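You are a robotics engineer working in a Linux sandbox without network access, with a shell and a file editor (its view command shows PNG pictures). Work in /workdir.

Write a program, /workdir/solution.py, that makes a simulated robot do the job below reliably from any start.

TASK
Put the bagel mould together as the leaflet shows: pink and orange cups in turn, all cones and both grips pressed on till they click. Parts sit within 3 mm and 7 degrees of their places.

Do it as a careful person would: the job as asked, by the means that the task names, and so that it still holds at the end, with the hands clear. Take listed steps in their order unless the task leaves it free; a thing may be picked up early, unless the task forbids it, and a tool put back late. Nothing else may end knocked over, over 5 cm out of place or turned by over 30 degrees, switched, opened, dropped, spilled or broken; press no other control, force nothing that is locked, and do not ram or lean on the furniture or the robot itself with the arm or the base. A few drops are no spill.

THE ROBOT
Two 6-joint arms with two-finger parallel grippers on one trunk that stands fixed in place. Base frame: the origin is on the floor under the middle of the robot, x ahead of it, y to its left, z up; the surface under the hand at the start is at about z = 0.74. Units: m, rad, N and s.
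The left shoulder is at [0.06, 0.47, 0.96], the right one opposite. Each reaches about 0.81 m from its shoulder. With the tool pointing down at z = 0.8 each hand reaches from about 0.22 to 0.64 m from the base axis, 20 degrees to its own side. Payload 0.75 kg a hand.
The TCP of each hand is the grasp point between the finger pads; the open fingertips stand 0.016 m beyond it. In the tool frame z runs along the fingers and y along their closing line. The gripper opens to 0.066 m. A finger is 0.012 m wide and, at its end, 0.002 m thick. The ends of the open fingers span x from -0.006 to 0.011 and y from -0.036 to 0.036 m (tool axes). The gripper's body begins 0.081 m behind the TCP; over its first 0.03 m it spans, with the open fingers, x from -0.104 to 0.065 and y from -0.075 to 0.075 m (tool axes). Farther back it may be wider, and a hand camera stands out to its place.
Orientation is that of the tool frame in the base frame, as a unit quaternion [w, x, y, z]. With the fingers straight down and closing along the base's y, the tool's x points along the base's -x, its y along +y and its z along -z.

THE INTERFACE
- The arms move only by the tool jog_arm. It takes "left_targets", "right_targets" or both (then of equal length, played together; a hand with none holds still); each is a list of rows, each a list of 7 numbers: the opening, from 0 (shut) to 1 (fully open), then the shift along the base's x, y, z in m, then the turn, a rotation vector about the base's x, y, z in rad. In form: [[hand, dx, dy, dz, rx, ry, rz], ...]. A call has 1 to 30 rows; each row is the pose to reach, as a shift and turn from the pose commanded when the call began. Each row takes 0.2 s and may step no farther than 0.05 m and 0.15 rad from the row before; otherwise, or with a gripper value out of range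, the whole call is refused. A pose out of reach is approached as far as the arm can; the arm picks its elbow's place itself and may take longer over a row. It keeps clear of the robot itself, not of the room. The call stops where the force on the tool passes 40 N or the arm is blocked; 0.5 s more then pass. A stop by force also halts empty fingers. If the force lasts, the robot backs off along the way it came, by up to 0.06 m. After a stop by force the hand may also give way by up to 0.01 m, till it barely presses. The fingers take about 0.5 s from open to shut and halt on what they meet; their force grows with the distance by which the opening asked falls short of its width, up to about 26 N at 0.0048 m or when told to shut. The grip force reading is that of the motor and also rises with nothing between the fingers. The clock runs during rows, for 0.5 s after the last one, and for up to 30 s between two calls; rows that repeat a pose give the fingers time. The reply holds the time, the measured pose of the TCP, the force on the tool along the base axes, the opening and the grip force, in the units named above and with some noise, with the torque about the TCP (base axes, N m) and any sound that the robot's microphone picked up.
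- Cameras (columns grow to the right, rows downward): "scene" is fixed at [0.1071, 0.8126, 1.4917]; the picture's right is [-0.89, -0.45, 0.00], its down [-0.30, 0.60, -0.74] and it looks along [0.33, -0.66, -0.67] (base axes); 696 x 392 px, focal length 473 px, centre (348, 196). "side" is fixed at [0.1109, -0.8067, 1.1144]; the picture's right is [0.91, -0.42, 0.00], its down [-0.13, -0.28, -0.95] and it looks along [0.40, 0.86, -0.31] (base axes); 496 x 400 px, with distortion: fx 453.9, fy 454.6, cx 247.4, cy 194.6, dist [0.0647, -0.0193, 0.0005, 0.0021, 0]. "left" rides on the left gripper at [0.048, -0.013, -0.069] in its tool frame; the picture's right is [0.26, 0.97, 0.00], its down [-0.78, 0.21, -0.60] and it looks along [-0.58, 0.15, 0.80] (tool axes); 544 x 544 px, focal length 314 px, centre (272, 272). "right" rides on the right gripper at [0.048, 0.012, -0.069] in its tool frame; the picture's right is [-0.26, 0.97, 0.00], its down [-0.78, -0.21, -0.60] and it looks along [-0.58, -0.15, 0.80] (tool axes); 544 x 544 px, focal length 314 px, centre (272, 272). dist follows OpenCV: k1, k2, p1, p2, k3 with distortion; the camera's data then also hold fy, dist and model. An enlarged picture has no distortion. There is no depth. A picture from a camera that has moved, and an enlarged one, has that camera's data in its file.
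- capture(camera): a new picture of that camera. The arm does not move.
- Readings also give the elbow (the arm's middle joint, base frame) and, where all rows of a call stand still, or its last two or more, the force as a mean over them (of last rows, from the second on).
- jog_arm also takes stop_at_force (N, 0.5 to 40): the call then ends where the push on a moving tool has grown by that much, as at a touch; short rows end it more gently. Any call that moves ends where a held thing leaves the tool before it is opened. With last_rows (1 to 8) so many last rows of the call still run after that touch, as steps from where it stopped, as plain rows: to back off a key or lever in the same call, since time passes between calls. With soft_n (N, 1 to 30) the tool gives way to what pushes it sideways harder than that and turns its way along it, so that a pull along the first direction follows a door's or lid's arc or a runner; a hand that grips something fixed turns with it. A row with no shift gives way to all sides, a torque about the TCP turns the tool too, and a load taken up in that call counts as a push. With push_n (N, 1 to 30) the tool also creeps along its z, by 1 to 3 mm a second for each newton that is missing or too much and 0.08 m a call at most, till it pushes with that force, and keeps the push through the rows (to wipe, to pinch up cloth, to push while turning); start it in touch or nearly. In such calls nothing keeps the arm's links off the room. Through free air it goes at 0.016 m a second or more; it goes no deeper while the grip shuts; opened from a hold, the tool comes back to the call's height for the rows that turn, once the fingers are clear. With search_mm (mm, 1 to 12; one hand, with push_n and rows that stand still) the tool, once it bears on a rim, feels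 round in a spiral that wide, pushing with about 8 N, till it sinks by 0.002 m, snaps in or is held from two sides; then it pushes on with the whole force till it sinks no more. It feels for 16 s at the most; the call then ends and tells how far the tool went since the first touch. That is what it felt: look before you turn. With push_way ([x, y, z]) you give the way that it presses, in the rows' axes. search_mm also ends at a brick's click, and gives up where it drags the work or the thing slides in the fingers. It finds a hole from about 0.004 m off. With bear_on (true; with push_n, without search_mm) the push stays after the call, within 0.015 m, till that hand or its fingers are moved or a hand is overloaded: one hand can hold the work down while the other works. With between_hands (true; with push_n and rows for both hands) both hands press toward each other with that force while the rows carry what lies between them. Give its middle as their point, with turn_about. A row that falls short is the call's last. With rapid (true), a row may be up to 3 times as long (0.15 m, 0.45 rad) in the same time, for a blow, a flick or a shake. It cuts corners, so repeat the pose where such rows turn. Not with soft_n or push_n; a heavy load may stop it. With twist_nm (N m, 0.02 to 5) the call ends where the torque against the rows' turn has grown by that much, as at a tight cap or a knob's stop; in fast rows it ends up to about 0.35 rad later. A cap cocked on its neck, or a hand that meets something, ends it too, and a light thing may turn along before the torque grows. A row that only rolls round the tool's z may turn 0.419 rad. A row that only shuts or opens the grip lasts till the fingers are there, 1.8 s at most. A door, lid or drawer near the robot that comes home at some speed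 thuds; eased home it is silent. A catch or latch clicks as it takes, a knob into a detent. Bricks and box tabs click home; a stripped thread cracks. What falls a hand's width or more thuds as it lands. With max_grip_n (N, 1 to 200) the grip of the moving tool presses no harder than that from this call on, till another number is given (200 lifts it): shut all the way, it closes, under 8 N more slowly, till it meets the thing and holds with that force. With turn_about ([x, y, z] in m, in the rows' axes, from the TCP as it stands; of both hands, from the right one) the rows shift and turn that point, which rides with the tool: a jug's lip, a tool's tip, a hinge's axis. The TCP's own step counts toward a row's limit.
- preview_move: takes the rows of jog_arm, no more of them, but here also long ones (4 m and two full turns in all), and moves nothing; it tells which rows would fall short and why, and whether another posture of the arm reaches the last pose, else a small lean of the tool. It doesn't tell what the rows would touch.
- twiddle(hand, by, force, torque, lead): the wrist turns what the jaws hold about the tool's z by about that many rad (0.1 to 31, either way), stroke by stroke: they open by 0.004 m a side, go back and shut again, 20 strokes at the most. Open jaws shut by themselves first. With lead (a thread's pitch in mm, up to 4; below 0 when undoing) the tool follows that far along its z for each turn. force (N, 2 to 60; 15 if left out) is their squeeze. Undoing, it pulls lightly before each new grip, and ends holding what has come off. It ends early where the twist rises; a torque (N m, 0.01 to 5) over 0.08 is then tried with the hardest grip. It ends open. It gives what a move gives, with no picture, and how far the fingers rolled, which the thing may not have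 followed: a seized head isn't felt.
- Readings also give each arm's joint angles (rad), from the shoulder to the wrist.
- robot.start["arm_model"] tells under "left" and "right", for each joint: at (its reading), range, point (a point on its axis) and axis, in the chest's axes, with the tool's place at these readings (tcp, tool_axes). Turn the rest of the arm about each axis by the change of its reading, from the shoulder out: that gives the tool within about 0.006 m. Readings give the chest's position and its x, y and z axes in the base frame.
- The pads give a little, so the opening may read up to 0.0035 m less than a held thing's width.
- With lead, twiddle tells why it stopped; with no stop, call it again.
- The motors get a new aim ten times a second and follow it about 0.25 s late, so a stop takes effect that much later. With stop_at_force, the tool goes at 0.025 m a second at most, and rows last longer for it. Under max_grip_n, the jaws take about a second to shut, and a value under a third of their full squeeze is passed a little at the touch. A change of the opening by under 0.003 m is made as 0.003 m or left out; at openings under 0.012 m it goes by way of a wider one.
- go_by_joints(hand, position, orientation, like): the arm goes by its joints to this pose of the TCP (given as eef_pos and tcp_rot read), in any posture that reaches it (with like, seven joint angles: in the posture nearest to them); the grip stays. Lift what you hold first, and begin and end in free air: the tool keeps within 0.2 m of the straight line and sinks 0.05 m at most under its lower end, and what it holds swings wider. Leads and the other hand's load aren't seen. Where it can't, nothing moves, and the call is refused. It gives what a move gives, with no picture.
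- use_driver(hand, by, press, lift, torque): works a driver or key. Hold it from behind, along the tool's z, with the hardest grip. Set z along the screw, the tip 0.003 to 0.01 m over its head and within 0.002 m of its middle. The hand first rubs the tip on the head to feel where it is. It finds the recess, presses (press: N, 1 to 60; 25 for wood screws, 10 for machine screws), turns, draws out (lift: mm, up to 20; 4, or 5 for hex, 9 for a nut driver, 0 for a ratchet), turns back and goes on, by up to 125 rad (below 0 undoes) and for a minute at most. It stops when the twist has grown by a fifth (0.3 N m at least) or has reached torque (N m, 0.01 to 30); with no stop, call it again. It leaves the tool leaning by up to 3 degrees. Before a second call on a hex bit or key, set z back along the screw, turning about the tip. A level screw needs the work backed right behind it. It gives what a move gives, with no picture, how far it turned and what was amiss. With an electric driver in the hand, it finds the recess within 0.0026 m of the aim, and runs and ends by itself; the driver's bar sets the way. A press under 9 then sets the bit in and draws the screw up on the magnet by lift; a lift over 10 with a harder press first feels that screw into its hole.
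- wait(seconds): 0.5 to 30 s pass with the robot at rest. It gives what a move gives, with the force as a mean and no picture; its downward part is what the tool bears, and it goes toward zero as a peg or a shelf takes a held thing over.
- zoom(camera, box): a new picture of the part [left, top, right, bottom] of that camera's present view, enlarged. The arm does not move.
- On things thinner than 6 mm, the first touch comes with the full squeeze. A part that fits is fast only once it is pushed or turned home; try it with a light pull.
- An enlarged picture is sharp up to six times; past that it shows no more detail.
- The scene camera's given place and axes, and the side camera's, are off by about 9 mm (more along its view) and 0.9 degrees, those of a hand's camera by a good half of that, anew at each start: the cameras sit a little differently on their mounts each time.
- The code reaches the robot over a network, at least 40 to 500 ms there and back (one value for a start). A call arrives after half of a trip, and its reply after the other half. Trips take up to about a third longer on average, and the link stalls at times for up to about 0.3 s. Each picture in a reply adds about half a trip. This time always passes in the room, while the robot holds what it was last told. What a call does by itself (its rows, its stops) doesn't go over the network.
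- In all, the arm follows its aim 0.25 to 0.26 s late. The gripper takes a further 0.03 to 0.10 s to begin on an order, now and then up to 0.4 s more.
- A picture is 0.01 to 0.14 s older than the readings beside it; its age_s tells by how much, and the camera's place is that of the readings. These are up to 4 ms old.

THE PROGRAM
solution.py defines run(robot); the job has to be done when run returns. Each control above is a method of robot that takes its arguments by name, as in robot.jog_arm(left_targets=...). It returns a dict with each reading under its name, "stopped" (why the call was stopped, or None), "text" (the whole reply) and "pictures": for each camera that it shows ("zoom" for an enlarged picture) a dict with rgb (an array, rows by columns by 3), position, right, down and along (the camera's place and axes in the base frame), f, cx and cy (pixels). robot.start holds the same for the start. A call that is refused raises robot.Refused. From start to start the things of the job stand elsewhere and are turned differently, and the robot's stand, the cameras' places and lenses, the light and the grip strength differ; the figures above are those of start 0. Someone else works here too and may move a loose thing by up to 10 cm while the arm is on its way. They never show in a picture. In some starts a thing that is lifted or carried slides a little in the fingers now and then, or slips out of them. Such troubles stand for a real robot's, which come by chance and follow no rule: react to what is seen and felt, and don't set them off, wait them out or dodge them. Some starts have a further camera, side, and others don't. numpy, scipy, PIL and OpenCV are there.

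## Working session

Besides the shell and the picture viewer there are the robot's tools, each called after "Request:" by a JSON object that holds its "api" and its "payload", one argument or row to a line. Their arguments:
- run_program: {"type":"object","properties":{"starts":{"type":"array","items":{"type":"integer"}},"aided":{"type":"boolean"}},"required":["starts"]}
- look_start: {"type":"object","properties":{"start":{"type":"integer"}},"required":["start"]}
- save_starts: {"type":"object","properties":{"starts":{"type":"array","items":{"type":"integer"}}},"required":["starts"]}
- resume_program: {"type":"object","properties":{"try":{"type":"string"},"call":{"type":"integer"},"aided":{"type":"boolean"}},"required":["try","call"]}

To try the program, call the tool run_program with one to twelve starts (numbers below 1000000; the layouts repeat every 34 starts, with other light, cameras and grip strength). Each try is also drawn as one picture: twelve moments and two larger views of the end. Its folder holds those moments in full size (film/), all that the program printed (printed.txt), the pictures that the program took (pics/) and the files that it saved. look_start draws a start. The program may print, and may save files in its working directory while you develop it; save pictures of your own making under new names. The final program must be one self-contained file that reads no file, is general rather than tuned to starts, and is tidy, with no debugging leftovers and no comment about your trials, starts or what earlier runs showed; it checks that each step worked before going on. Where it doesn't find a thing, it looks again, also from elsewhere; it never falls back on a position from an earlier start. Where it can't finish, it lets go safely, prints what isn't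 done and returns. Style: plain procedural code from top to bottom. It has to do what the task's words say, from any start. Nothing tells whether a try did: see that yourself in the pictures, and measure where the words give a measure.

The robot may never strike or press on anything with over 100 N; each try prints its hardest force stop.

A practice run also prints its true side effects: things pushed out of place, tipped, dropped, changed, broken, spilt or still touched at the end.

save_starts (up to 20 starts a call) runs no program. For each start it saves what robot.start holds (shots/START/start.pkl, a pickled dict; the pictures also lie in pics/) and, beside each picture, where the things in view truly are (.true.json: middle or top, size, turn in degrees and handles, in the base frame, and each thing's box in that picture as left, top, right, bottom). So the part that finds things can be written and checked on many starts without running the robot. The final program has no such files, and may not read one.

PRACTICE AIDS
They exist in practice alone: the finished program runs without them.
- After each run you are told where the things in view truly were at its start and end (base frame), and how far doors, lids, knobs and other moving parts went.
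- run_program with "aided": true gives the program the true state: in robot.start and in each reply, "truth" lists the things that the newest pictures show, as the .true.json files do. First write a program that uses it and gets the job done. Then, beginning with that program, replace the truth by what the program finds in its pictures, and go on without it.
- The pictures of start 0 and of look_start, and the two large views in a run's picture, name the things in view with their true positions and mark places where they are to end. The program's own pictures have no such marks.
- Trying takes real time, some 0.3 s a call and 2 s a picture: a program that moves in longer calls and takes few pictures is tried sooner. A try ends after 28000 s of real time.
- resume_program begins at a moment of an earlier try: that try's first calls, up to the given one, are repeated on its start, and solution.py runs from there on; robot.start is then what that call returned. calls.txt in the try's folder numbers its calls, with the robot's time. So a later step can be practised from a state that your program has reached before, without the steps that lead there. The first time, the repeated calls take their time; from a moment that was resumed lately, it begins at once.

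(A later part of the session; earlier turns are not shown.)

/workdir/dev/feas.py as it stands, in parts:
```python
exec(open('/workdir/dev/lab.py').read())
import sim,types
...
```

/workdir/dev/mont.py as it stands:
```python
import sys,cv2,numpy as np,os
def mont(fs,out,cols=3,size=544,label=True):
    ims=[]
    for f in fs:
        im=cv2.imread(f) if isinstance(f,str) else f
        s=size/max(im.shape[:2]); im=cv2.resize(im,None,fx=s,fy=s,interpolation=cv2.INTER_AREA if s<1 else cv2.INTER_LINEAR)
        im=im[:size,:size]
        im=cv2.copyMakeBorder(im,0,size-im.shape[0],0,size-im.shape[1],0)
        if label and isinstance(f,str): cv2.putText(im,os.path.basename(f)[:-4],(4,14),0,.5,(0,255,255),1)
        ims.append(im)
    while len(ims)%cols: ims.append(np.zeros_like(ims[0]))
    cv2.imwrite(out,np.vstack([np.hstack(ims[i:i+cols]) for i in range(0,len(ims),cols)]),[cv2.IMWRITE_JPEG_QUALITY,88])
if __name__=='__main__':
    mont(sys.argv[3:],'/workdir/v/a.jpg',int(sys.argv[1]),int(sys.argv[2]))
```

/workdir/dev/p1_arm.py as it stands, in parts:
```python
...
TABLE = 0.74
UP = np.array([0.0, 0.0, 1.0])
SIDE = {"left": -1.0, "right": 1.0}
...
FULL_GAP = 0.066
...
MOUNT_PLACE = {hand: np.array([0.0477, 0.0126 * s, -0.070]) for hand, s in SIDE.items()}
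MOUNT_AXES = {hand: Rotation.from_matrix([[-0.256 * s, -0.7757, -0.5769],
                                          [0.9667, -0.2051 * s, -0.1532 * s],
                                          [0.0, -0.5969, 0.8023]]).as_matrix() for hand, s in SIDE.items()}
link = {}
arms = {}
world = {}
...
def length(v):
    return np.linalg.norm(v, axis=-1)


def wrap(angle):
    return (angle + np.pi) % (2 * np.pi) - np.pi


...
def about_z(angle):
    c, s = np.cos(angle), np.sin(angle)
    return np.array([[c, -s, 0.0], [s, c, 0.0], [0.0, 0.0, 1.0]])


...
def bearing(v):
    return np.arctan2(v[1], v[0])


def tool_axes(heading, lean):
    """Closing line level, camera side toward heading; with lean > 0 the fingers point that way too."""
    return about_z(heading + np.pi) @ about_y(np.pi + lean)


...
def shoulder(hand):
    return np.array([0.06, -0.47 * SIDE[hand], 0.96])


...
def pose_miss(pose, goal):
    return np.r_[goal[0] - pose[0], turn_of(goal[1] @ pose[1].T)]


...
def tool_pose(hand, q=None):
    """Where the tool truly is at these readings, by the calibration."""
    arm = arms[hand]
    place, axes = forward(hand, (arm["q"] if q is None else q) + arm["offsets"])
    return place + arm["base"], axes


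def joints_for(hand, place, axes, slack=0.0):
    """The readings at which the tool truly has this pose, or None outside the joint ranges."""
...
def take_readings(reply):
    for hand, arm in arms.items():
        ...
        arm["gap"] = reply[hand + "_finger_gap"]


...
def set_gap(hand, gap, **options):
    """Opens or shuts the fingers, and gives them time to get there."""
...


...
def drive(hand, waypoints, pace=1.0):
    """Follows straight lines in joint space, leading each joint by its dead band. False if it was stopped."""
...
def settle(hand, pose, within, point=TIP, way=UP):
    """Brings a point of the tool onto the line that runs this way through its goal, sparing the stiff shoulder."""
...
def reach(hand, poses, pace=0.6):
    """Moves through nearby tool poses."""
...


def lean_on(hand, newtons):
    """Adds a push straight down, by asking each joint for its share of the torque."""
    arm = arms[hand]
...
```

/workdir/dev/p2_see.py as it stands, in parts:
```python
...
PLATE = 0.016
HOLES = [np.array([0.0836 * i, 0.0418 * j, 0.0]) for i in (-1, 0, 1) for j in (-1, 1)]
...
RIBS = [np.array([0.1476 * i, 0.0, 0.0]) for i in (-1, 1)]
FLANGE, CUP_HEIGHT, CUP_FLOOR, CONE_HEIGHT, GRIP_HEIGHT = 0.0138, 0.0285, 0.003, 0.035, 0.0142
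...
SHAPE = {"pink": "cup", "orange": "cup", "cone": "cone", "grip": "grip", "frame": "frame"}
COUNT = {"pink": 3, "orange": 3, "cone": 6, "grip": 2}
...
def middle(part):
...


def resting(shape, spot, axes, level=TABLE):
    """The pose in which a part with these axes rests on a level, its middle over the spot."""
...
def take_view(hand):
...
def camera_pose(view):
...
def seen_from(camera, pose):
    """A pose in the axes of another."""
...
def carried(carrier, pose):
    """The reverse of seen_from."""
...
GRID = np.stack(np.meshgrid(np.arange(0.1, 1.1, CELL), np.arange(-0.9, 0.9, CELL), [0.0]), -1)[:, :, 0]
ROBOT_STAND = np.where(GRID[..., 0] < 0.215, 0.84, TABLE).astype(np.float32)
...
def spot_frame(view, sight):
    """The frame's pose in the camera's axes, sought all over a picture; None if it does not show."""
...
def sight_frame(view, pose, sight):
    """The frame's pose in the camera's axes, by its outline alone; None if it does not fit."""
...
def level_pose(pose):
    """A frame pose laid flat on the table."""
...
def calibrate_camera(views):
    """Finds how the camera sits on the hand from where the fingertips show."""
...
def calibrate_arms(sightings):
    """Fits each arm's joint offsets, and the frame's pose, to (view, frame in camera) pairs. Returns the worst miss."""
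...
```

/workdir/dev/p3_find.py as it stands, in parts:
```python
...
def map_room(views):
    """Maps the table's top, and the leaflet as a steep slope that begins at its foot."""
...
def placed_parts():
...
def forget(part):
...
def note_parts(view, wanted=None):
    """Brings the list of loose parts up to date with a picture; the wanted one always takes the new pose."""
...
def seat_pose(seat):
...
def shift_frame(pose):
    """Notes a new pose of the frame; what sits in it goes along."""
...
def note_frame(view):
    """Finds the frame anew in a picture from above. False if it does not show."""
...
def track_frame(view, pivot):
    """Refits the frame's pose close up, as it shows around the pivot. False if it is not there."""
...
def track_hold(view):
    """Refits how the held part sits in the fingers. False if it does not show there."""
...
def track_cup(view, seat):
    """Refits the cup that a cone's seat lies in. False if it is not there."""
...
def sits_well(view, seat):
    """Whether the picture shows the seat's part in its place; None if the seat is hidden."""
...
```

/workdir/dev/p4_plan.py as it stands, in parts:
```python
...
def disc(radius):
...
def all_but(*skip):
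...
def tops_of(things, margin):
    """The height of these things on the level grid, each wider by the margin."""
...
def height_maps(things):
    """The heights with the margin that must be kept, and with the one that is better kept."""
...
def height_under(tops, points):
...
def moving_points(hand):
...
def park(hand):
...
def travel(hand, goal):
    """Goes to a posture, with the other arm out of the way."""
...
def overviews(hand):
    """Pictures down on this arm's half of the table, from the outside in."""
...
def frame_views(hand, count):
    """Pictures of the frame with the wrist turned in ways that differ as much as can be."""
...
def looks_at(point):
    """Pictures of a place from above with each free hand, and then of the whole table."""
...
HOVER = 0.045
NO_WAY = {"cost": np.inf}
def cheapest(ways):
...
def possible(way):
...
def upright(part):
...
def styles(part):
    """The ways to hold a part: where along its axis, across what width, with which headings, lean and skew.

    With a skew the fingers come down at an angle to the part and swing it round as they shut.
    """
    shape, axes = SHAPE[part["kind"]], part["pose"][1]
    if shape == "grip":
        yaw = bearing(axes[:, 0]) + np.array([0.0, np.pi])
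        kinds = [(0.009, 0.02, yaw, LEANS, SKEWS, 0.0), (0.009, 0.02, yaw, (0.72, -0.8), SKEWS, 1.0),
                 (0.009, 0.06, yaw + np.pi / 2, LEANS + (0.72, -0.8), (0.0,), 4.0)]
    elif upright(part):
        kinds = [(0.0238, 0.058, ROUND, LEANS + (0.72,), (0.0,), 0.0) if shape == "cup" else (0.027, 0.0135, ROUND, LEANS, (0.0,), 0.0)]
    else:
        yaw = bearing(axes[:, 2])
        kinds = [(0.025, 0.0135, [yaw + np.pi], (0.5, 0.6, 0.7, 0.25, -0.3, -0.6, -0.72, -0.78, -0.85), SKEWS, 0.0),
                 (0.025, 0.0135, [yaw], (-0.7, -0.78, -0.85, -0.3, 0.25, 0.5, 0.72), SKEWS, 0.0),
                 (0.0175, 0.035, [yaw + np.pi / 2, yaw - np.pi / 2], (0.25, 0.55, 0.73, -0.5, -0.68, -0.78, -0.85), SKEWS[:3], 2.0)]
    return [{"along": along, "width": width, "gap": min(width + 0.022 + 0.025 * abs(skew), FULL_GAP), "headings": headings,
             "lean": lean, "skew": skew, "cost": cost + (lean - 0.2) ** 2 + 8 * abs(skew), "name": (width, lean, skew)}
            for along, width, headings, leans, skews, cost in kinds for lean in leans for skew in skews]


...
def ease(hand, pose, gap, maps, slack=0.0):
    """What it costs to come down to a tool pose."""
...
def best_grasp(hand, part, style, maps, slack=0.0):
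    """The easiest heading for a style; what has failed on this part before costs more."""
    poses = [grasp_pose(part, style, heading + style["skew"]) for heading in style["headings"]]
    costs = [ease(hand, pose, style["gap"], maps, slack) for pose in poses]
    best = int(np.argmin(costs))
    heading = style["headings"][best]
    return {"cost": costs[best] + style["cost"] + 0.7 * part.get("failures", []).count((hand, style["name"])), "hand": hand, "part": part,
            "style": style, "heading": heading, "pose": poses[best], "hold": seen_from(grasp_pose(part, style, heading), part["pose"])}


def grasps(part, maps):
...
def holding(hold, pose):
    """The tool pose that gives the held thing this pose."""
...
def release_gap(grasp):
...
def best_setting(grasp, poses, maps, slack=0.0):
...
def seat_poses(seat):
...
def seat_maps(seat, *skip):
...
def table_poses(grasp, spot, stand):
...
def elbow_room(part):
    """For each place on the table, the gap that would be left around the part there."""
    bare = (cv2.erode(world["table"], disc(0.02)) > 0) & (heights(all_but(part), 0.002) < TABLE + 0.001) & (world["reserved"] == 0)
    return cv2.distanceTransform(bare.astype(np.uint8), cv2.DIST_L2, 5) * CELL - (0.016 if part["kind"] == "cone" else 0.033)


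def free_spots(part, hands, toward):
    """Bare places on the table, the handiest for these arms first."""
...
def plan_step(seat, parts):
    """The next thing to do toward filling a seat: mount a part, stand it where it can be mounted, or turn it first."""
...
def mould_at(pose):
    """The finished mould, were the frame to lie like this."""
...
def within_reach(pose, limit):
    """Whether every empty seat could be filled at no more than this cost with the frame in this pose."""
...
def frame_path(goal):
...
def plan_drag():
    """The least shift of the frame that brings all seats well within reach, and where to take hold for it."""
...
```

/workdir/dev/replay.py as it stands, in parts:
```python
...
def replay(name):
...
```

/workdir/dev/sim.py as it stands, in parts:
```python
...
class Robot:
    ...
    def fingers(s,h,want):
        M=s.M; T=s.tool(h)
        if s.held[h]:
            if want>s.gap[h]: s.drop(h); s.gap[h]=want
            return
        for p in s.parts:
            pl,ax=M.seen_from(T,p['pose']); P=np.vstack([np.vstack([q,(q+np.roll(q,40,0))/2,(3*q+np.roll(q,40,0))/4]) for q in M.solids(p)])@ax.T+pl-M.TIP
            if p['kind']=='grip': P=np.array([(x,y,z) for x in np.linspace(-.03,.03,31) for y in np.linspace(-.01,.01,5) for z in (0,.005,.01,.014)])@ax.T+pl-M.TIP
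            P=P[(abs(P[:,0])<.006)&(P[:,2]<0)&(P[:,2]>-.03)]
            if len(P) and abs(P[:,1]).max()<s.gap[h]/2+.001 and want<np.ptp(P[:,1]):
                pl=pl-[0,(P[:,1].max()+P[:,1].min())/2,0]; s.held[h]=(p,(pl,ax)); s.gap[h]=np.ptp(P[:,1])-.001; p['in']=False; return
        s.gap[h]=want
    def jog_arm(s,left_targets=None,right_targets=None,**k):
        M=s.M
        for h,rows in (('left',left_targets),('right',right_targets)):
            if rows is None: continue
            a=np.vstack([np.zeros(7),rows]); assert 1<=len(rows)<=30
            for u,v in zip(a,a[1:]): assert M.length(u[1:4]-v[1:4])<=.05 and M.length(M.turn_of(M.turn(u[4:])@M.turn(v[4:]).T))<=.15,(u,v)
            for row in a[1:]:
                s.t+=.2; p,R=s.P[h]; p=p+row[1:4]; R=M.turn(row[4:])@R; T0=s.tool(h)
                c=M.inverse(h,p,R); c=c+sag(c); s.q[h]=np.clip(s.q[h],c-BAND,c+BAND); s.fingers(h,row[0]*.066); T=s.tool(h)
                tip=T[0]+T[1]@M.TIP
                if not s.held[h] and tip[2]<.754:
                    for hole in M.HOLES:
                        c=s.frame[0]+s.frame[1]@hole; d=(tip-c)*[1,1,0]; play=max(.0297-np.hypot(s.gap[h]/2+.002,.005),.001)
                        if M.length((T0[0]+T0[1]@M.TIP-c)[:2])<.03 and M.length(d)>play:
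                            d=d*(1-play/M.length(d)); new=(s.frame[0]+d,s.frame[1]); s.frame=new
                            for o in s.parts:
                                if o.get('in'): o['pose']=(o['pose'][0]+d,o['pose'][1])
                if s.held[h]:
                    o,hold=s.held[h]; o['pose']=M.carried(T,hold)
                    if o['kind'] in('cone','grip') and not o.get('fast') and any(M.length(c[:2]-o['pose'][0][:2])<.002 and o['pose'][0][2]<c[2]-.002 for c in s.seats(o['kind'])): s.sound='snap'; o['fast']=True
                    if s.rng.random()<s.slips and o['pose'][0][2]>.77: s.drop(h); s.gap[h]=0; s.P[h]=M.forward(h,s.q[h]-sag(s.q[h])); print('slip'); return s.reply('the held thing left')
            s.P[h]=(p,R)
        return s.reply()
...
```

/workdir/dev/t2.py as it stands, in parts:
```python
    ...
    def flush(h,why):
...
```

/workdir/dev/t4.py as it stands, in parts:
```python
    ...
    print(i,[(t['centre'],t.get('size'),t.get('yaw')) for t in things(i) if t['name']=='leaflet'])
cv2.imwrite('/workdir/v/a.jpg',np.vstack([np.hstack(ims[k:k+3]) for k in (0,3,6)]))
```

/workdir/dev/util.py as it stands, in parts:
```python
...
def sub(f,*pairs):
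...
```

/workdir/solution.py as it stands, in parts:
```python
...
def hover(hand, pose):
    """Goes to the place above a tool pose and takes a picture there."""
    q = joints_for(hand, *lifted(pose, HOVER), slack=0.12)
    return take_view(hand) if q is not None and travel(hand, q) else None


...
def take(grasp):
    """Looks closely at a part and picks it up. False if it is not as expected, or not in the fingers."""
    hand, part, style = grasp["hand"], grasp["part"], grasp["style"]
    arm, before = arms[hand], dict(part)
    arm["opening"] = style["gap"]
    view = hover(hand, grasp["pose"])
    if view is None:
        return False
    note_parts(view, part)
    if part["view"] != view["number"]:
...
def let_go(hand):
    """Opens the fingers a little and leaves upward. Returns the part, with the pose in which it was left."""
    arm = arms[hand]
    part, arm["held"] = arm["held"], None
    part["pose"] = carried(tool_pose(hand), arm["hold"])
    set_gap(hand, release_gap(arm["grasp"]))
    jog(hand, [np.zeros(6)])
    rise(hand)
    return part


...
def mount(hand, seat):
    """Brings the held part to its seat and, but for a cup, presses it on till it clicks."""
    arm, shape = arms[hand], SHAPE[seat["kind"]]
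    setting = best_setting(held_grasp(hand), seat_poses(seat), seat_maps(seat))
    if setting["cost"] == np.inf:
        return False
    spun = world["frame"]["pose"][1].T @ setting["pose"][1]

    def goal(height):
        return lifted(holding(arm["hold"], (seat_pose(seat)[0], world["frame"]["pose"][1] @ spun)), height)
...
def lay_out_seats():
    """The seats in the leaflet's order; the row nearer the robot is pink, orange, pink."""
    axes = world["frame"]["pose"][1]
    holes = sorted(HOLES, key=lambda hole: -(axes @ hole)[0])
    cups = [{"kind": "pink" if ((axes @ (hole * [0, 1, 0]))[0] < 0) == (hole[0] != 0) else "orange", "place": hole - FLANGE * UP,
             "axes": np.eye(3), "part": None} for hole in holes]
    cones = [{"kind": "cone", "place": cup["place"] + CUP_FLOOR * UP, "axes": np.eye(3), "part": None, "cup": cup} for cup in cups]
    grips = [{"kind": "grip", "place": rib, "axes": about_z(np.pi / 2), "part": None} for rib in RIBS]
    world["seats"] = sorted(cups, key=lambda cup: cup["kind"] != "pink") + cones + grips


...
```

```bash
cd /workdir/dev; python3 - <<'EOF'
from util import sub
sub('p4_plan.py',"LEANS + (0.72, -0.8), (0.0,), 4.0)]","LEANS + (0.72, -0.8), (0.0,), 6.0)]")
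EOF
cat > p5_job.py <<'EOF'


# ---------------------------------------------------------------- handling parts

SQUEEZE = {"cup": 8.0, "cone": 200.0, "grip": 200.0, "frame": 200.0}
ENTRY = {"cup": 0.006, "cone": 0.0085, "grip": 0.009}


def lifted(pose, height):
    return pose[0] + height * UP, pose[1]


def above(hand, pose):
    return tool_pose(hand)[0][2] - pose[0][2]


def hover(hand, pose):
    """Goes to the place above a tool pose and takes a picture there."""
    q = joints_for(hand, *lifted(pose, HOVER), slack=0.15)
    return take_view(hand) if q is not None and travel(hand, q) else None


def lower(hand, pose):
    """Comes down to a tool pose. False if the hand stays above it."""
    for _ in range(2):
        if not reach(hand, [pose], 0.5):
            return False
        if above(hand, pose) < 0.003:
            return True
    return False


def rise(hand):
    pose = tool_pose(hand)
    if not reach(hand, [lifted(pose, HOVER / 3), lifted(pose, HOVER)]) and above(hand, pose) < HOVER / 2:
        drive(hand, [arms[hand]["q"] - [0, HOVER / 0.5, 0, 0, 0, 0]], 0.6)


def still_held(hand):
    arm = arms[hand]
    if arm["held"] is not None and arm["gap"] < 0.004:
        note("LOST", arm["gap"], tool_pose(hand)[0] * 1000)
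        arm["held"], world["changed at"] = None, np.r_[tool_pose(hand)[0][:2], TABLE]
    return arm["held"] is not None


def pinch(grasp):
    """Comes down around a thing and shuts the fingers. If they do not hold it, they open and rise again."""
    hand, style, pose = grasp["hand"], grasp["style"], grasp["pose"]
    if reach(hand, [lifted(pose, 0.017)]) and settle(hand, lifted(pose, 0.017), 0.001) and lower(hand, pose):
        note("down", pose_miss(tool_pose(hand), pose) * 1000, force(hand))
        set_gap(hand, 0.0, max_grip_n=SQUEEZE[SHAPE[grasp["part"]["kind"]]])
        note("gap", arms[hand]["gap"] * 1000)
        if 0.72 * style["width"] - 0.002 < arms[hand]["gap"] < style["width"] + 0.003 + 0.015 * abs(style["skew"]):
            return True
        set_gap(hand, style["gap"])
    note("PINCH FAILED", pose_miss(tool_pose(hand), pose) * 1000, force(hand))
    rise(hand)
    return False


def take(grasp):
    """Looks closely at a part and picks it up. False if it is not as expected, or not in the fingers."""
    hand, part, style = grasp["hand"], grasp["part"], grasp["style"]
    arm, before = arms[hand], dict(part)
    arm["opening"] = style["gap"]
    part["failures"].append((hand, style["name"]))
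    view = hover(hand, grasp["pose"])
    if view is None:
        return False
    note_parts(view, part)
    if part["view"] != view["number"]:
        note("NOT SEEN")
        forget(part)
        world["changed at"] = middle(part)
        return False
    note("seen", (middle(part) - middle(before)) * 1000, part["merit"])
    alike = [dict(other, headings=[heading]) for other in styles(part) if other["name"] == style["name"]
             for heading in other["headings"] if abs(wrap(heading - grasp["heading"])) < 0.25]
    maps = height_maps(all_but(part))
    grasp = cheapest(best_grasp(hand, part, other, maps, 0.02) for other in alike)
    if not possible(grasp) or part["kind"] != before["kind"] or part["pose"][1][:, 2] @ before["pose"][1][:, 2] < 0.9:
        note("CHANGED")
        return False
    if not pinch(grasp):
        part["merit"] = 0.0
        return False
    forget(part)
    offset = (grasp["pose"][0] - tool_pose(hand)[0]) @ grasp["pose"][1] * [1, 0, 1]
    arm["held"], arm["hold"], arm["grasp"] = part, (grasp["hold"][0] + offset, grasp["hold"][1]), grasp
    rise(hand)
    return still_held(hand)


def let_go(hand):
    """Opens the fingers a little and leaves upward. Returns the part, with the pose in which it was left."""
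    arm = arms[hand]
    part, arm["held"] = arm["held"], None
    part.update(pose=carried(tool_pose(hand), arm["hold"]), merit=0.7)
    set_gap(hand, release_gap(arm["grasp"]))
    rise(hand)
    return part


def held_grasp(hand):
    return dict(arms[hand]["grasp"], hold=arms[hand]["hold"])


def put_down(hand, way):
    """Sets the held part on the table as planned, or else on another free place."""
    arm, part, tried = arms[hand], arms[hand]["held"], []
    track_hold(take_view(hand))
    for _ in range(8):
        grasp, maps, room = held_grasp(hand), height_maps(all_but()), elbow_room(part)
        spots = free_spots(part, [hand], tool_pose(hand)[0])
        choices = [(spot, table_poses(grasp, spot, stand)) for stand in (True, False) for spot in spots]
        if way["spot"] is not None:
            choices.insert(0, (way["spot"], table_poses(grasp, way["spot"], True) if way["stand"] and part["kind"] != "grip" else [way["goal"]]))
        settings = (dict(best_setting(grasp, poses, maps), spot=spot) for spot, poses in choices
                    if height_under(room, spot) > 0.01 and all(length(spot - other) > 0.02 for other in tried))
        setting = next(filter(possible, settings), None)
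        if setting is None:
            break
        tried.append(setting["spot"])
        view = hover(hand, holding(arm["hold"], setting["pose"]))
        if not still_held(hand):
            return
        if view is None:
            continue
        track_hold(view)
        note_parts(view)
        pose = holding(arm["hold"], setting["pose"])
        clear = height_under(elbow_room(part), setting["spot"]) > 0.005 and ease(hand, pose, release_gap(grasp), height_maps(all_but()), 0.05) < np.inf
        down = clear and reach(hand, [lifted(pose, 0.008)]) and lower(hand, lifted(pose, -0.001))
        note("put", clear, down, pose_miss(tool_pose(hand), pose) * 1000, force(hand))
        if not still_held(hand):
            return
        if down:
            let_go(hand)
            part["pose"] = resting(SHAPE[part["kind"]], setting["spot"], np.eye(3)) if upright(part) and part["kind"] != "grip" else part["pose"]
            part["failures"] = part["failures"] if way["spot"] is None else []
            world["parts"].append(part)
            return
        rise(hand)
    set_down_anyhow(hand)


def set_down_anyhow(hand):
    """Lowers the hand over a free place until it or its load is on the table, and lets go."""
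    note("ANYHOW")
    arm = arms[hand]
    spot = (free_spots(arm["held"], [hand], tool_pose(hand)[0]) + [tool_pose(hand)[0]])[0]
    axes = tool_axes(bearing(spot - shoulder(hand)), 0.25)
    pose = np.r_[spot[:2], TABLE - (moving_points(hand) @ axes[2]).min()], axes
    if hover(hand, pose):
        lower(hand, pose)
    let_go(hand)
    world["changed at"] = np.r_[spot[:2], TABLE]


# ---------------------------------------------------------------- mounting

def clicked(hand):
    return any(word in arms[hand]["sounds"] for word in ("snap", "click"))


def sight_seat(view, seat):
    """Measures the seat close up. False if it is not as expected."""
    found = track_frame(view, seat_pose(seat)[0])
    return track_cup(view, seat) if seat["kind"] == "cone" else found


def seated(hand, seat, spin):
    """The tool pose that has the held part in its seat, turned by spin in the frame."""
    return holding(arms[hand]["hold"], (seat_pose(seat)[0], world["frame"]["pose"][1] @ spin))


def run_up(hand, entry):
    """The pose from which the shoulder alone brings the tool down to the entry, and the way that the held part comes."""
    q, point = joints_for(hand, *entry, slack=0.2), arms[hand]["hold"][0]
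    if q is None:
        return lifted(entry, 0.006), UP
    start = tool_pose(hand, q - [0, 0.006 / length((entry[0] - shoulder(hand))[:2]), 0, 0, 0, 0])
    return start, start[0] - entry[0] + (start[1] - entry[1]) @ point


def thread(hand, seat, spin, aside):
    """Lines the held part up just above its seat and lowers it in. False if it catches."""
    arm, entry = arms[hand], ENTRY[SHAPE[seat["kind"]]]
    if not reach(hand, [run_up(hand, lifted(seated(hand, seat, spin), entry + 0.001))[0]]) or not still_held(hand):
        return False
    view = take_view(hand)
    if not track_hold(view) or not sight_seat(view, seat):
        return False
    goal = seated(hand, seat, spin)
    start, way = run_up(hand, (goal[0] + entry * UP + aside, goal[1]))
    if not settle(hand, start, 0.0006, arm["hold"][0], way):
        return False
    for _ in range(2):
        drop = above(hand, goal) - entry + 0.0045
        if drop > 0.0015:
            drive(hand, [arm["q"] + [0, drop / length((goal[0] - shoulder(hand))[:2]), 0, 0, 0, 0]], 0.2)
            note("in", pose_miss(tool_pose(hand), goal) * 1000, force(hand), clicked(hand))
    if above(hand, goal) > entry - 0.002:
        return False
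    reach(hand, [goal], 0.3)
    note("on", pose_miss(tool_pose(hand), goal) * 1000, force(hand), clicked(hand))
    return above(hand, goal) < (0.003 if SHAPE[seat["kind"]] == "cup" else 0.006)


def press_home(hand):
    """Presses harder and harder until the part clicks."""
    for _ in range(7):
        if clicked(hand) or not lean_on(hand, 5.0):
            break
        note("press", force(hand), clicked(hand))
    return clicked(hand)


def mount(hand, seat):
    """Brings the held part to its seat and, but for a cup, presses it on till it clicks."""
    arm = arms[hand]
    for approach in range(3):
        setting = best_setting(held_grasp(hand), seat_poses(seat), seat_maps(seat), 0.02) if seat_is_ready(seat) else NO_WAY
        if not possible(setting):
            return
        spin = world["frame"]["pose"][1].T @ setting["pose"][1]
        view = hover(hand, seated(hand, seat, spin))
        if not still_held(hand) or view is None or not track_hold(view):
            return
        if not sight_seat(view, seat):
            inspect()
            continue
        if ease(hand, seated(hand, seat, spin), release_gap(arm["grasp"]), seat_maps(seat), 0.05) == np.inf:
            continue
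        for attempt in range(3):
            arm["sounds"] = ""
            aside = 0.0006 * approach * about_z(2.1 * attempt + approach)[:, 0]
            entered = thread(hand, seat, spin, aside)
            if not still_held(hand):
                return
            if clicked(hand) or entered and (SHAPE[seat["kind"]] == "cup" or press_home(hand)):
                drive(hand, [arm["q"] - [0, 0.0002, 0, 0, 0, 0]])
                seat["part"] = dict(let_go(hand), pose=seat_pose(seat))
                view = take_view(hand)
                track_frame(view, seat_pose(seat)[0])
                if not sits_well(view, seat):
                    inspect()
                return
        rise(hand)


# ---------------------------------------------------------------- keeping track

def get_ready(robot):
    link["robot"] = robot
    world.update({"parts": [], "seats": [], "frame": {"kind": "frame", "pose": (np.array([0.5, 0.0, TABLE + PLATE]), np.eye(3))},
                  "room": ROBOT_STAND, "reserved": np.zeros(GRID.shape[:2], np.uint8), "changed at": None})
    for hand in SIDE:
        arms[hand] = {"offsets": np.zeros(6), "base": np.zeros(3), "camera": (MOUNT_PLACE[hand], MOUNT_AXES[hand]),
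                      "opening": FULL_GAP, "held": None, "sounds": ""}
    take_readings(robot.start)
    for arm in arms.values():
        arm["aim"] = arm["q"]


def calibrate():
    """Surveys the table and calibrates both arms against the frame. False if the pictures do not agree."""
    views, closer, sightings = [], [], []
    for hand in ("right", "left"):
        own = list(overviews(hand))
        if len(own) < 2 or calibrate_camera(own) < 0.4:
            return False
        views += own
    for view in views:
        sighted = spot_frame(view, 0.55)
        if sighted is not None:
            sightings.append((view, sighted))
            world["frame"]["pose"] = level_pose(carried(camera_pose(view), sighted))
    if not sightings:
        return False
    note("calibration", calibrate_arms(sightings))
    map_room(views)
    for hand in ("left", "right"):
        closer += frame_views(hand, 4)
    for view in closer:
        sighted = sight_frame(view, world["frame"]["pose"], 0.38) or spot_frame(view, 0.55)
        sightings += [] if sighted is None else [(view, sighted)]
    misses = calibrate_arms(sightings)
    note("calibration", misses, len(closer), world["frame"]["pose"][0] * 1000)
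    if (misses > 10).sum() > 1 or any(sum(view["hand"] == hand for view, _ in sightings) < 3 for hand in SIDE):
        return False
    map_room(views)
    for view in views + closer:
        note_parts(view)
    return True


def lay_out_seats():
    """The seats in the leaflet's order; the row nearer the robot is pink, orange, pink."""
    axes = world["frame"]["pose"][1]
    holes = sorted(HOLES, key=lambda hole: -(axes @ hole)[0])
    cups = [{"kind": "pink" if ((axes @ (hole * [0, 1, 0]))[0] < 0) == (hole[0] != 0) else "orange", "place": hole - FLANGE * UP,
             "axes": np.eye(3)} for hole in holes]
    cones = [{"kind": "cone", "place": cup["place"] + CUP_FLOOR * UP, "axes": np.eye(3), "cup": cup} for cup in cups]
    grips = [{"kind": "grip", "place": rib, "axes": about_z(np.pi / 2)} for rib in RIBS]
    world["seats"] = sorted(cups, key=lambda cup: cup["kind"] != "pink") + cones + grips
    for seat in world["seats"]:
        seat.update(part=None, tries=0)


def seat_is_ready(seat):
    return seat["part"] is None and (seat["kind"] != "cone" or seat["cup"]["part"] is not None)


def loose_parts(kind):
    """The surest of the known loose parts, no more than can be left."""
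    left = COUNT[kind] - sum(part["kind"] == kind for part in placed_parts())
    return sorted((part for part in world["parts"] if part["kind"] == kind), key=lambda part: -part["merit"])[:left]


def all_known():
    return all(sum(part["kind"] == kind for part in world["parts"] + placed_parts()) >= count for kind, count in COUNT.items())


def search(point):
    """Looks for missing parts, first around this place."""
    note("SEARCH", point * 1000)
    for view in looks_at(point):
        if length(point - world["frame"]["pose"][0]) < 0.25:
            note_frame(view)
        note_parts(view)
        if all_known():
            return


def inspect():
    """Finds the frame again and looks at all that was mounted. A seat whose part is not seen in it counts as empty."""
    note("INSPECT")
    doubted, pictures = [seat for seat in world["seats"] if seat["part"] is not None], 0
    for view in looks_at(world["frame"]["pose"][0]):
        if note_frame(view):
            doubted, pictures = [seat for seat in doubted if not sits_well(view, seat)], pictures + 1
            if not doubted or pictures == 4:
                break
    for seat in doubted if pictures else []:
        note("EMPTY", seat["kind"])
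        seat["part"], world["changed at"] = None, seat_pose(seat)[0]
    return not doubted


# ---------------------------------------------------------------- the job

def carry_out(way, seat=None):
    """Takes a part, and mounts it or sets it down elsewhere."""
    note("PLAN", way["part"]["kind"], way["hand"], middle(way["part"])[:2] * 1000, str(way["style"]["name"]), way["cost"],
         *(("mount", seat_pose(seat)[0][:2] * 1000) if way["spot"] is None else ("stand" if way["stand"] else "lay", way["spot"][:2] * 1000)))
    if take(way) and way["spot"] is None:
        mount(way["hand"], seat)
    if still_held(way["hand"]):
        put_down(way["hand"], way)
    point, world["changed at"] = world["changed at"], None
    if point is not None and not all_known():
        search(point)


def drag_frame(way):
    """Pinches the frame and slides it over the table to its new place."""
    hand = way["hand"]
    note("DRAG", hand, pose_miss(world["frame"]["pose"], way["goal"]) * 1000, way["style"]["lean"], way["cost"])
    arms[hand]["opening"] = way["style"]["gap"]
    view = hover(hand, way["pose"])
    if view and track_frame(view, way["part"]["pose"][0]) and pinch(dict(way, pose=holding(way["hold"], world["frame"]["pose"]))):
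        hold = seen_from(tool_pose(hand), world["frame"]["pose"])
        reach(hand, [lifted(holding(hold, pose), 0.001) for pose in frame_path(way["goal"])[1:]], 0.3)
        note("dragged", pose_miss(carried(tool_pose(hand), hold), way["goal"]) * 1000, force(hand))
        shift_frame(level_pose(carried(tool_pose(hand), hold)))
        set_gap(hand, way["style"]["gap"])
        rise(hand)
    inspect()


def make_room(limit):
    """Fetches the parts that the filled mould would put out of reach, and slides the frame to where all seats can be reached."""
    for _ in range(12):
        drag = NO_WAY if within_reach(world["frame"]["pose"], limit) else plan_drag()
        path = frame_path(drag["goal"]) if possible(drag) else []
        swept = tops_of([{"kind": "frame", "pose": pose} for pose in path], 0.006)
        in_way = [part for part in world["parts"] if ((tops_of([part], 0.002) > TABLE) & (swept > TABLE)).any()]
        later = mould_at(drag.get("goal", world["frame"]["pose"]))
        world["reserved"] = (np.maximum(cv2.dilate(swept, disc(0.02)), tops_of(later, 0.02)) > TABLE).astype(np.uint8)
        maps = height_maps(later)
        awkward = in_way + [part for part in world["parts"] if cheapest(grasps(part, maps))["cost"] > 3.0 and part.get("moves", 0) < 2]
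        way = next(filter(possible, map(plan_aside, awkward)), None) or next(filter(possible, map(plan_unblocking, awkward)), None)
        if way is not None:
            way["part"]["moves"] = way["part"].get("moves", 0) + 1
            carry_out(way)
        elif path and not in_way:
            drag_frame(drag)
            limit += 0.3
        else:
            break
    world["reserved"][:] = 0


def work_toward(seat):
    """Does the next step for a seat or, where there is none, removes what hinders."""
    parts = loose_parts(seat["kind"])
    way = plan_step(seat, parts)
    if not possible(way):
        way = next(filter(possible, map(plan_unblocking, parts)), NO_WAY)
    if possible(way):
        carry_out(way, seat)
        world["reserved"][:] = 0
        return
    note("NO WAY", seat["kind"], len(parts))
    seat["tries"] += 2
    for part in parts:
        forget(part)
    search(middle(parts[0]) if parts else world["frame"]["pose"][0])
    make_room(2.0)


def run(robot):
    get_ready(robot)
    if not any(calibrate() for _ in range(3)):
        print("Not done: the mould's frame was not found, so nothing was mounted.")
        return
    lay_out_seats()
    make_room(0.9)
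    for _ in range(150):
        seat = next((seat for seat in chosen_seats() if seat_is_ready(seat) and seat["tries"] < 12), None)
        if seat is not None:
            seat["tries"] += 1
            work_toward(seat)
        elif inspect() or not any(seat_is_ready(seat) and seat["tries"] < 12 for seat in chosen_seats()):
            break
    for hand in SIDE:
        park(hand)
    missing = [seat["kind"] for seat in world["seats"] if seat["part"] is None]
    print("Not done: these seats are empty: " + ", ".join(missing) if missing else "The mould is complete.")
EOF
cat > notes.py <<'EOF'
_NOTES = None
def _last():
    return next((e[2] for e in globals().get('LOG', [])[::-1] if 'left_force' in e[2]), {})
def force(hand): return _last().get(hand + '_force', [0, 0, 0])
def note(*a):
    global _NOTES
    if _NOTES is None: _NOTES = open('notes.txt', 'w')
    def f(x):
        if isinstance(x, (str, bool, np.bool_, int)) or x is None: return str(x)
        x = np.asarray(x, float)
        return ('%.2f' % x) if x.ndim == 0 else '[' + ' '.join('%.1f' % v for v in x.ravel()) + ']'
    _NOTES.write('%d/%.0fs ' % (len(globals().get('LOG', [])), _last().get('time_s', 0)) + ' '.join(f(x) for x in a) + '\n'); _NOTES.flush()
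def chosen_seats(): return world['seats']
EOF
python3 - <<'EOF'
from util import sub
sub('sim.py',"""        for p in s.parts:
            pl,ax=M.seen_from(T,p['pose']); P=""","""        if s.drag:
            if want>s.gap[h]: s.drag=None; s.gap[h]=want
            return
        tip=T[0]+T[1]@M.TIP
        if want<.02 and tip[2]<.755 and any(M.length((s.frame[0]+s.frame[1]@(a+b)/2-tip)[:2])<.012 for a in M.HOLES for b in M.HOLES if .08<M.length(a-b)<.09):
            s.drag=M.seen_from(T,s.frame); s.gap[h]=.024; return
        for p in s.parts:
            pl,ax=M.seen_from(T,p['pose'])
            if p['kind']=='cone' and p['pose'][1][2,2]<.5 or p['kind']=='grip':
                a=p['pose'][1][:,2 if p['kind']=='cone' else 0]; d=M.wrap(4*(M.bearing(T[1][:,1])-M.bearing(a)))/4
                if want<.01 and M.length(M.middle(p)-tip)<.02 and abs(d)<.55: pl,ax=M.seen_from(T,(tip+M.about_z(d)@(p['pose'][0]-tip),M.about_z(d)@p['pose'][1]))
            P=""",
"""                if not s.held[h] and tip[2]<.754:
                    for hole in M.HOLES:
                        c=s.frame[0]+s.frame[1]@hole; d=(tip-c)*[1,1,0]; play=max(.0297-np.hypot(s.gap[h]/2+.002,.005),.001)
                        if M.length((T0[0]+T0[1]@M.TIP-c)[:2])<.03 and M.length(d)>play:
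                            d=d*(1-play/M.length(d)); new=(s.frame[0]+d,s.frame[1]); s.frame=new
                            for o in s.parts:
                                if o.get('in'): o['pose']=(o['pose'][0]+d,o['pose'][1])
""","""                if s.drag: s.frame=M.level_pose(M.carried(T,s.drag))
""")
EOF
cat p1_arm.py p2_see.py p3_find.py p4_plan.py p5_job.py notes.py > ../solution.py; (timeout 550 python3 sim.py 28 > /tmp/o1.txt 2>&1 &  timeout 550 python3 sim.py 24 > /tmp/o2.txt 2>&1; wait); cat /tmp/o1.txt /tmp/o2.txt; for i in 28 24; do grep '[A-Z][A-Z]' /tmp/mock/$i/notes.txt | cut -c1-130; done
```

```text
Not done: these seats are empty: cone, cone, cone
28 calls 1187 sim 2485 in 11 fast 8 of 14
The mould is complete.
24 calls 912 sim 1446 in 14 fast 8 of 14
0/0s PLAN cone right [563.5 -173.3] (0.0135, 0.25, 0.0) 0.54 lay [500.0 -340.0]
0/0s PLAN cone right [644.0 -145.8] (0.0135, -0.85, -0.44) 5.41 lay [440.0 -220.0]
0/0s DRAG right [-30.0 -30.0 0.0 0.0 0.0 -453.8] 0.25 0.48
0/0s INSPECT
0/0s PLAN pink left [501.7 343.0] (0.058, 0.25, 0.0) 0.63 stand [360.0 120.0]
0/0s PLAN pink right [360.0 120.0] (0.058, 0.62, 0.0) 0.54 mount [576.1 -44.0]
0/0s PLAN pink left [426.7 511.0] (0.058, 0.62, 0.0) 0.54 mount [465.3 -84.4]
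0/0s PLAN pink left [712.8 419.1] (0.058, 0.45, 0.0) 0.22 mount [424.5 26.2]
0/0s PLAN orange left [619.8 199.6] (0.058, 0.45, 0.0) 0.52 stand [360.0 120.0]
0/0s PLAN orange right [360.0 120.0] (0.058, 0.62, 0.0) 0.40 mount [540.7 -119.9]
0/0s PLAN orange left [376.7 348.3] (0.058, 0.45, 0.0) 0.24 mount [500.5 -8.9]
0/0s PLAN orange left [457.0 227.3] (0.058, 0.45, 0.0) 0.14 mount [389.3 -49.5]
0/0s PLAN cone right [439.5 -219.7] (0.0135, 0.6, 0.0) 1.47 stand [580.0 -340.0]
0/0s PLAN cone right [580.0 -340.0] (0.0135, 0.25, 0.0) 0.09 mount [540.8 -120.0]
0/0s PLAN cone right [364.9 -229.9] (0.0135, 0.7, 0.0) 1.36 stand [560.0 -240.0]
0/0s PLAN cone right [560.0 -240.0] (0.0135, 0.62, 0.0) 0.40 mount [576.2 -44.0]
0/0s INSPECT
0/0s EMPTY cone
0/0s SEARCH [576.1 -44.5 745.3]
0/0s PLAN cone right [500.6 -340.4] (0.0135, 0.6, 0.0) 1.75 stand [520.0 -240.0]
0/0s PLAN cone right [520.0 -240.0] (0.0135, 0.62, 0.0) 0.38 mount [576.1 -43.3]
0/0s INSPECT
0/0s EMPTY cone
0/0s SEARCH [576.0 -44.5 745.3]
0/0s PLAN cone right [338.3 -304.6] (0.0135, 0.7, 0.0) 1.42 stand [520.0 -240.0]
0/0s PLAN cone right [520.0 -240.0] (0.0135, 0.62, 0.0) 0.38 mount [576.1 -43.4]
0/0s PLAN cone right [380.7 -366.1] (0.0135, 0.7, 0.0) 1.11 stand [560.0 -240.0]
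0/0s PLAN cone right [560.0 -240.0] (0.0135, 0.25, 0.0) 0.09 mount [465.2 -84.4]
0/0s INSPECT
0/0s EMPTY cone
0/0s SEARCH [465.3 -85.2 744.8]
0/0s PLAN cone right [564.2 -420.3] (0.0135, 0.25, 0.0) 0.53 lay [500.0 -340.0]
0/0s PLAN cone right [500.5 -341.1] (0.0135, 0.6, 0.0) 1.31 stand [500.0 -340.0]
0/0s PLAN cone right [500.0 -340.0] (0.0135, 0.25, 0.0) 0.09 mount [465.0 -84.0]
0/0s NO WAY cone 0
0/0s SEARCH [482.6 -46.8 755.5]
0/0s NO WAY cone 0
0/0s SEARCH [482.8 -45.8 756.0]
0/0s NO WAY cone 0
0/0s SEARCH [482.8 -45.8 756.0]
0/0s NO WAY cone 0
0/0s SEARCH [482.8 -45.9 756.0]
0/0s NO WAY cone 0
0/0s SEARCH [482.8 -45.8 756.0]
0/0s NO WAY cone 0
0/0s SEARCH [482.9 -45.8 756.0]
0/0s NO WAY cone 0
0/0s SEARCH [482.9 -45.8 756.0]
0/0s NO WAY cone 0
0/0s SEARCH [482.8 -45.9 756.0]
0/0s NO WAY cone 0
0/0s SEARCH [482.7 -45.9 756.0]
0/0s NO WAY cone 0
0/0s SEARCH [482.7 -46.0 756.0]
0/0s NO WAY cone 0
0/0s SEARCH [482.8 -45.8 756.0]
0/0s NO WAY cone 0
0/0s SEARCH [482.9 -45.8 756.0]
0/0s PLAN grip right [420.9 -292.9] (0.02, 0.0, 0.0) 1.19 mount [349.0 16.3]
0/0s PLAN grip right [383.8 -163.2] (0.02, 0.45, 0.0) 2.21 mount [616.7 -108.5]
0/0s PLAN grip right [519.6 -260.5] (0.02, 0.62, 0.0) 1.36 mount [616.9 -108.9]
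0/0s INSPECT
0/0s PLAN cone right [640.1 -59.4] (0.035, -0.78, 0.0) 4.23 lay [600.0 -460.0]
0/0s PLAN pink left [477.3 430.2] (0.058, 0.62, 0.0) 0.58 mount [547.7 -14.9]
0/0s PLAN pink left [559.1 241.7] (0.058, 0.72, 0.0) 0.86 mount [470.2 -104.5]
0/0s PLAN pink left [442.3 283.6] (0.058, 0.25, 0.0) 0.06 mount [458.5 62.7]
0/0s PLAN orange right [325.6 86.2] (0.058, 0.45, 0.0) 0.24 mount [553.7 -98.3]
0/0s PLAN orange left [352.2 422.4] (0.058, 0.45, 0.0) 0.18 mount [542.0 68.6]
0/0s PLAN orange left [311.7 186.0] (0.058, 0.45, 0.0) 0.14 mount [464.5 -20.8]
0/0s PLAN cone right [418.9 -254.5] (0.0135, 0.7, 0.0) 1.72 stand [360.0 -40.0]
0/0s PLAN cone right [360.0 -40.0] (0.0135, 0.45, 0.0) 0.17 mount [553.7 -98.6]
0/0s PLAN cone right [362.3 -188.5] (0.0135, 0.6, 0.0) 1.65 stand [600.0 -320.0]
0/0s PLAN cone right [600.0 -320.0] (0.0135, 0.62, 0.0) 0.35 mount [547.9 -14.7]
0/0s PLAN cone right [475.3 -331.8] (0.0135, 0.7, 0.0) 1.25 stand [380.0 0.0]
0/0s PLAN cone left [380.0 0.0] (0.0135, 0.45, 0.0) 0.21 mount [542.0 68.4]
0/0s PLAN cone right [405.0 -411.1] (0.0135, 0.6, 0.0) 1.43 stand [540.0 -380.0]
0/0s PLAN cone right [540.0 -380.0] (0.0135, 0.25, 0.0) 0.08 mount [470.2 -104.2]
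0/0s PLAN cone right [600.0 -459.7] (0.0135, 0.7, 0.0) 1.12 stand [500.0 -340.0]
0/0s PLAN cone right [500.0 -340.0] (0.0135, 0.25, 0.0) 0.08 mount [464.3 -20.8]
0/0s PLAN cone right [388.5 -351.6] (0.0135, 0.7, 0.44) 5.70 stand [380.0 0.0]
0/0s PLAN cone left [380.0 0.0] (0.0135, 0.25, 0.0) 0.14 mount [458.7 63.1]
0/0s PLAN grip right [426.9 -517.2] (0.02, 0.0, 0.0) 1.11 mount [516.3 -165.0]
0/0s INSPECT
0/0s INSPECT
0/0s INSPECT
0/0s PLAN grip right [540.6 -479.9] (0.02, 0.25, 0.0) 1.08 mount [515.9 -164.8]
0/0s PLAN grip right [526.4 -254.0] (0.02, 0.25, 0.0) 1.03 mount [516.6 -165.2]
0/0s PLAN grip right [500.0 -259.3] (0.02, 0.0, 0.0) 1.08 mount [516.6 -165.2]
0/0s PLAN grip right [539.9 -359.4] (0.02, -0.3, 0.0) 1.44 stand [340.0 0.0]
0/0s PLAN grip left [339.9 0.2] (0.02, 0.0, 0.0) 1.13 mount [495.4 129.4]
0/0s INSPECT
0/0s INSPECT
0/0s INSPECT
0/0s PLAN grip left [540.8 460.1] (0.02, 0.25, 0.0) 1.08 mount [494.9 129.1]
0/0s PLAN grip left [500.4 239.6] (0.02, 0.45, 0.0) 1.14 mount [495.8 129.7]
0/0s PLAN grip left [499.5 239.8] (0.02, 0.62, 0.0) 1.21 mount [495.6 129.7]
0/0s INSPECT
```

```bash
cd /workdir/dev; grep -n -B6 -A8 'INSPECT' /tmp/mock/28/notes.txt | sed -n 18,40p | cut -c1-120; echo; grep -n -A14 'PLAN grip' /tmp/mock/24/notes.txt | head -18 | cut -c1-120;  grep -n -A14 'PLAN grip' /tmp/mock/28/notes.txt | head -42 | cut -c1-120
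```

```text
229-0/0s in [0.5 0.9 -3.5 6.3 -7.4 -0.4] [0.0 0.0 0.0] False
230-0/0s on [-0.5 0.3 -0.1 -0.3 1.2 0.8] [0.0 0.0 0.0] False
231-0/0s press [0.0 0.0 0.0] True
232-0/0s frame [-0.0 0.0 -0.5 -0.1 0.7 0.0] 1.00 78.89
233-0/0s sits cone 15.24 -0.13
234:0/0s INSPECT
235-0/0s sits cup [-0.7 -0.1 0.3 2.2 -10.0 -0.1] 0.99 0.79
236-0/0s sits cup [-0.2 0.1 0.6 -0.3 -2.1 -3.8] 0.99 1.00
237-0/0s sits cup [0.0 -0.4 0.5 7.0 -3.2 0.5] 0.99 0.77
238-0/0s sits cup [-0.5 0.3 0.5 0.1 -5.3 -0.2] 1.00 1.00
239-0/0s sits cup [-0.4 -0.3 0.6 4.3 -3.0 -0.0] 1.00 1.00
240-0/0s sits cup [0.2 -0.1 0.6 7.3 1.8 5.3] 1.00 0.89
241-0/0s sits cone 0.70 1.68
242-0/0s sits cone 15.24 -0.13
--
271-0/0s settle [-0.2 -0.4 -1.1 -3.1 -1.9 -0.0]
272-0/0s in [0.6 0.6 -3.5 3.5 -8.4 0.0] [0.0 0.0 0.0] False
273-0/0s on [-0.6 0.5 -0.4 -0.1 0.5 1.5] [0.0 0.0 0.0] False
274-0/0s press [0.0 0.0 0.0] True
275-0/0s frame [0.1 0.0 -0.6 -0.1 0.1 0.0] 1.00 62.90
276-0/0s sits cone 15.24 -0.13
277:0/0s INSPECT
278-0/0s sits cup [-0.7 -0.1 0.4 5.5 -5.3 -0.1] 0.99 0.79

400:0/0s PLAN grip right [426.9 -517.2] (0.02, 0.0, 0.0) 1.11 mount [516.3 -165.0]
401-0/0s seen [-0.2 -0.2 -0.1] 0.90
402-0/0s settle [0.4 0.3 0.4 0.3 -1.7 -1.7]
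403-0/0s down [-0.6 0.4 -0.1 0.7 1.4 -0.2] [0.0 0.0 0.0]
404-0/0s gap 19.01
405-0/0s hold [0.1 -0.0 0.1 -4.6 15.3 4.7] 0.97 0.65
406-0/0s frame [0.3 -0.2 -0.1 0.0 -0.0 -0.3] 0.99 9.91
407-0/0s INSPECT
408-0/0s sits cup [-0.4 0.4 0.1 -3.8 -2.5 0.2] 0.98 1.00
409-0/0s sits cup [0.1 0.7 0.0 -1.7 0.0 -0.4] 0.84 0.78
410-0/0s sits cup [-0.0 -0.1 0.1 -2.0 -1.4 -1.9] 1.00 0.60
411-0/0s sits cup [-0.3 0.5 0.1 6.6 4.2 0.1] 0.80 1.00
412-0/0s sits cup [-0.5 -0.0 0.3 0.5 -2.0 0.1] 0.99 1.00
413-0/0s sits cup [-0.0 0.4 0.2 0.1 -1.4 -1.7] 1.00 1.00
414-0/0s sits cone 0.71 1.67
--
453:0/0s PLAN grip right [540.6 -479.9] (0.02, 0.25, 0.0) 1.08 mount [515.9 -164.8]
454-0/0s seen [0.2 0.0 0.5] 0.89
470:0/0s PLAN grip right [420.9 -292.9] (0.02, 0.0, 0.0) 1.19 mount [349.0 16.3]
471-0/0s seen [-0.7 -0.0 -0.0] 0.90
472-0/0s settle [-1.5 -1.1 -1.0 -2.7 3.1 -0.9]
473-0/0s settle [-1.3 -0.9 -0.4 -2.1 1.7 -0.9]
474-0/0s settle [-1.0 -0.8 -0.4 -1.4 0.3 -0.9]
475-0/0s settle [-1.0 -0.8 -0.4 -1.4 0.3 -0.9]
476-0/0s down [0.5 -0.1 -0.1 -0.0 -2.4 0.7] [0.0 0.0 0.0]
477-0/0s gap 19.01
478-0/0s hold [-0.3 0.1 -0.3 -4.2 13.8 4.6] 0.96 0.65
479-0/0s frame [-0.3 -0.9 -0.4 -0.2 0.2 1.7] 1.00 25.93
480-0/0s hold [0.0 0.0 -0.1 -1.9 5.6 1.4] 0.97 0.65
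481-0/0s frame [0.0 -0.0 -0.5 -0.2 0.2 0.4] 1.00 21.92
482-0/0s settle [0.0 -0.4 -2.7 -0.6 -4.4 3.7]
483-0/0s settle [-0.5 -0.1 -1.0 3.5 -3.4 1.2]
484-0/0s in [0.1 0.9 -4.7 11.5 -8.2 1.2] [0.0 0.0 0.0] False
--
489:0/0s PLAN grip right [383.8 -163.2] (0.02, 0.45, 0.0) 2.21 mount [616.7 -108.5]
490-0/0s seen [-0.4 0.3 0.1] 0.90
491-0/0s settle [-0.5 0.6 0.4 2.2 0.9 1.0]
492-0/0s down [0.3 0.5 0.4 0.5 -1.8 0.7] [0.0 0.0 0.0]
493-0/0s gap 19.00
494-0/0s hold [-0.3 -0.0 0.5 -6.2 9.3 1.6] 0.85 0.69
495-0/0s frame [0.2 -0.4 -0.5 -0.0 -0.0 -2.4] 1.00 29.97
496-0/0s hold [-0.0 0.0 -0.0 -4.8 9.0 0.2] 0.87 0.69
497-0/0s frame [0.0 0.0 -0.6 -0.0 -0.1 0.5] 1.00 10.99
498-0/0s hold [-0.0 -0.0 -0.0 -3.3 7.0 -0.2] 0.89 0.69
499-0/0s frame [0.0 0.1 -0.6 -0.0 -0.1 0.2] 1.00 10.99
500-0/0s hold [-0.0 -0.0 -0.0 -2.2 4.5 -0.2] 0.89 0.69
501-0/0s frame [0.0 0.0 -0.6 -0.0 -0.1 0.2] 1.00 9.99
502-0/0s hold [-0.0 -0.0 -0.0 -1.4 2.8 -0.2] 0.89 0.69
503-0/0s frame [0.0 -0.0 -0.5 -0.0 -0.1 -0.2] 1.00 26.98
--
521:0/0s PLAN grip right [519.6 -260.5] (0.02, 0.62, 0.0) 1.36 mount [616.9 -108.9]
522-0/0s seen [-0.2 -0.6 1.9] 0.90
523-0/0s settle [1.2 0.5 1.1 0.3 -4.4 1.8]
524-0/0s settle [1.1 0.3 0.9 -0.8 -2.8 0.3]
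525-0/0s settle [1.1 0.3 0.9 -0.8 -2.8 0.3]
526-0/0s settle [1.1 0.3 0.9 -0.8 -2.8 0.3]
527-0/0s down [-0.0 0.2 -0.1 -0.7 -0.8 0.8] [0.0 0.0 0.0]
528-0/0s gap 19.01
529-0/0s hold [-0.2 -0.0 0.1 -5.1 -1.2 -0.7] 0.86 0.66
530-0/0s frame [-0.1 -0.0 -0.6 -0.1 -0.0 -0.3] 1.00 30.95
```

```bash
cd /workdir/dev; for s in 27 6 12 18; do awk '/PLAN grip/{g=1} g&&/frame/{printf "%s/%s ", $(NF-1), $NF} /PLAN grip/{printf "| "}' ../runs/010_start$s/notes.txt; echo; done; cat > t6.py <<'EOF'
exec(open('/workdir/dev/lab.py').read())
ims=[]
for run in ('010_start27','010_start6'):
    rp=replay(run); sn=[s for s in rp['snaps'] if s['state'][0][s['view']['hand']]['held'] is not None and s['state'][0][s['view']['hand']]['held']['kind']=='grip' and 'mount' in s['by']]
    for s in sn[:2]+sn[-3:-2]:
        ims.append(cv2.imread(s['file']))
cv2.imwrite('/workdir/v/a.jpg',np.vstack([np.hstack(ims[:3]),np.hstack(ims[3:])]))
EOF
python3 t6.py
```

```text
| 0.70/45.77 0.78/40.78 | | 0.84/70.50 0.74/42.45 
| 0.79/53.09 0.77/41.57 0.84/52.21 0.76/41.25 0.81/51.24 0.79/42.77 0.80/51.70 0.78/42.21 | | 0.82/50.92 0.86/47.33 
| 0.57/30.84 0.69/37.21 0.73/54.99 0.75/31.48 | 0.82/23.77 0.87/26.13 0.82/24.65 0.89/22.18 
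| 0.72/52.98 0.71/31.41 | | | 
```

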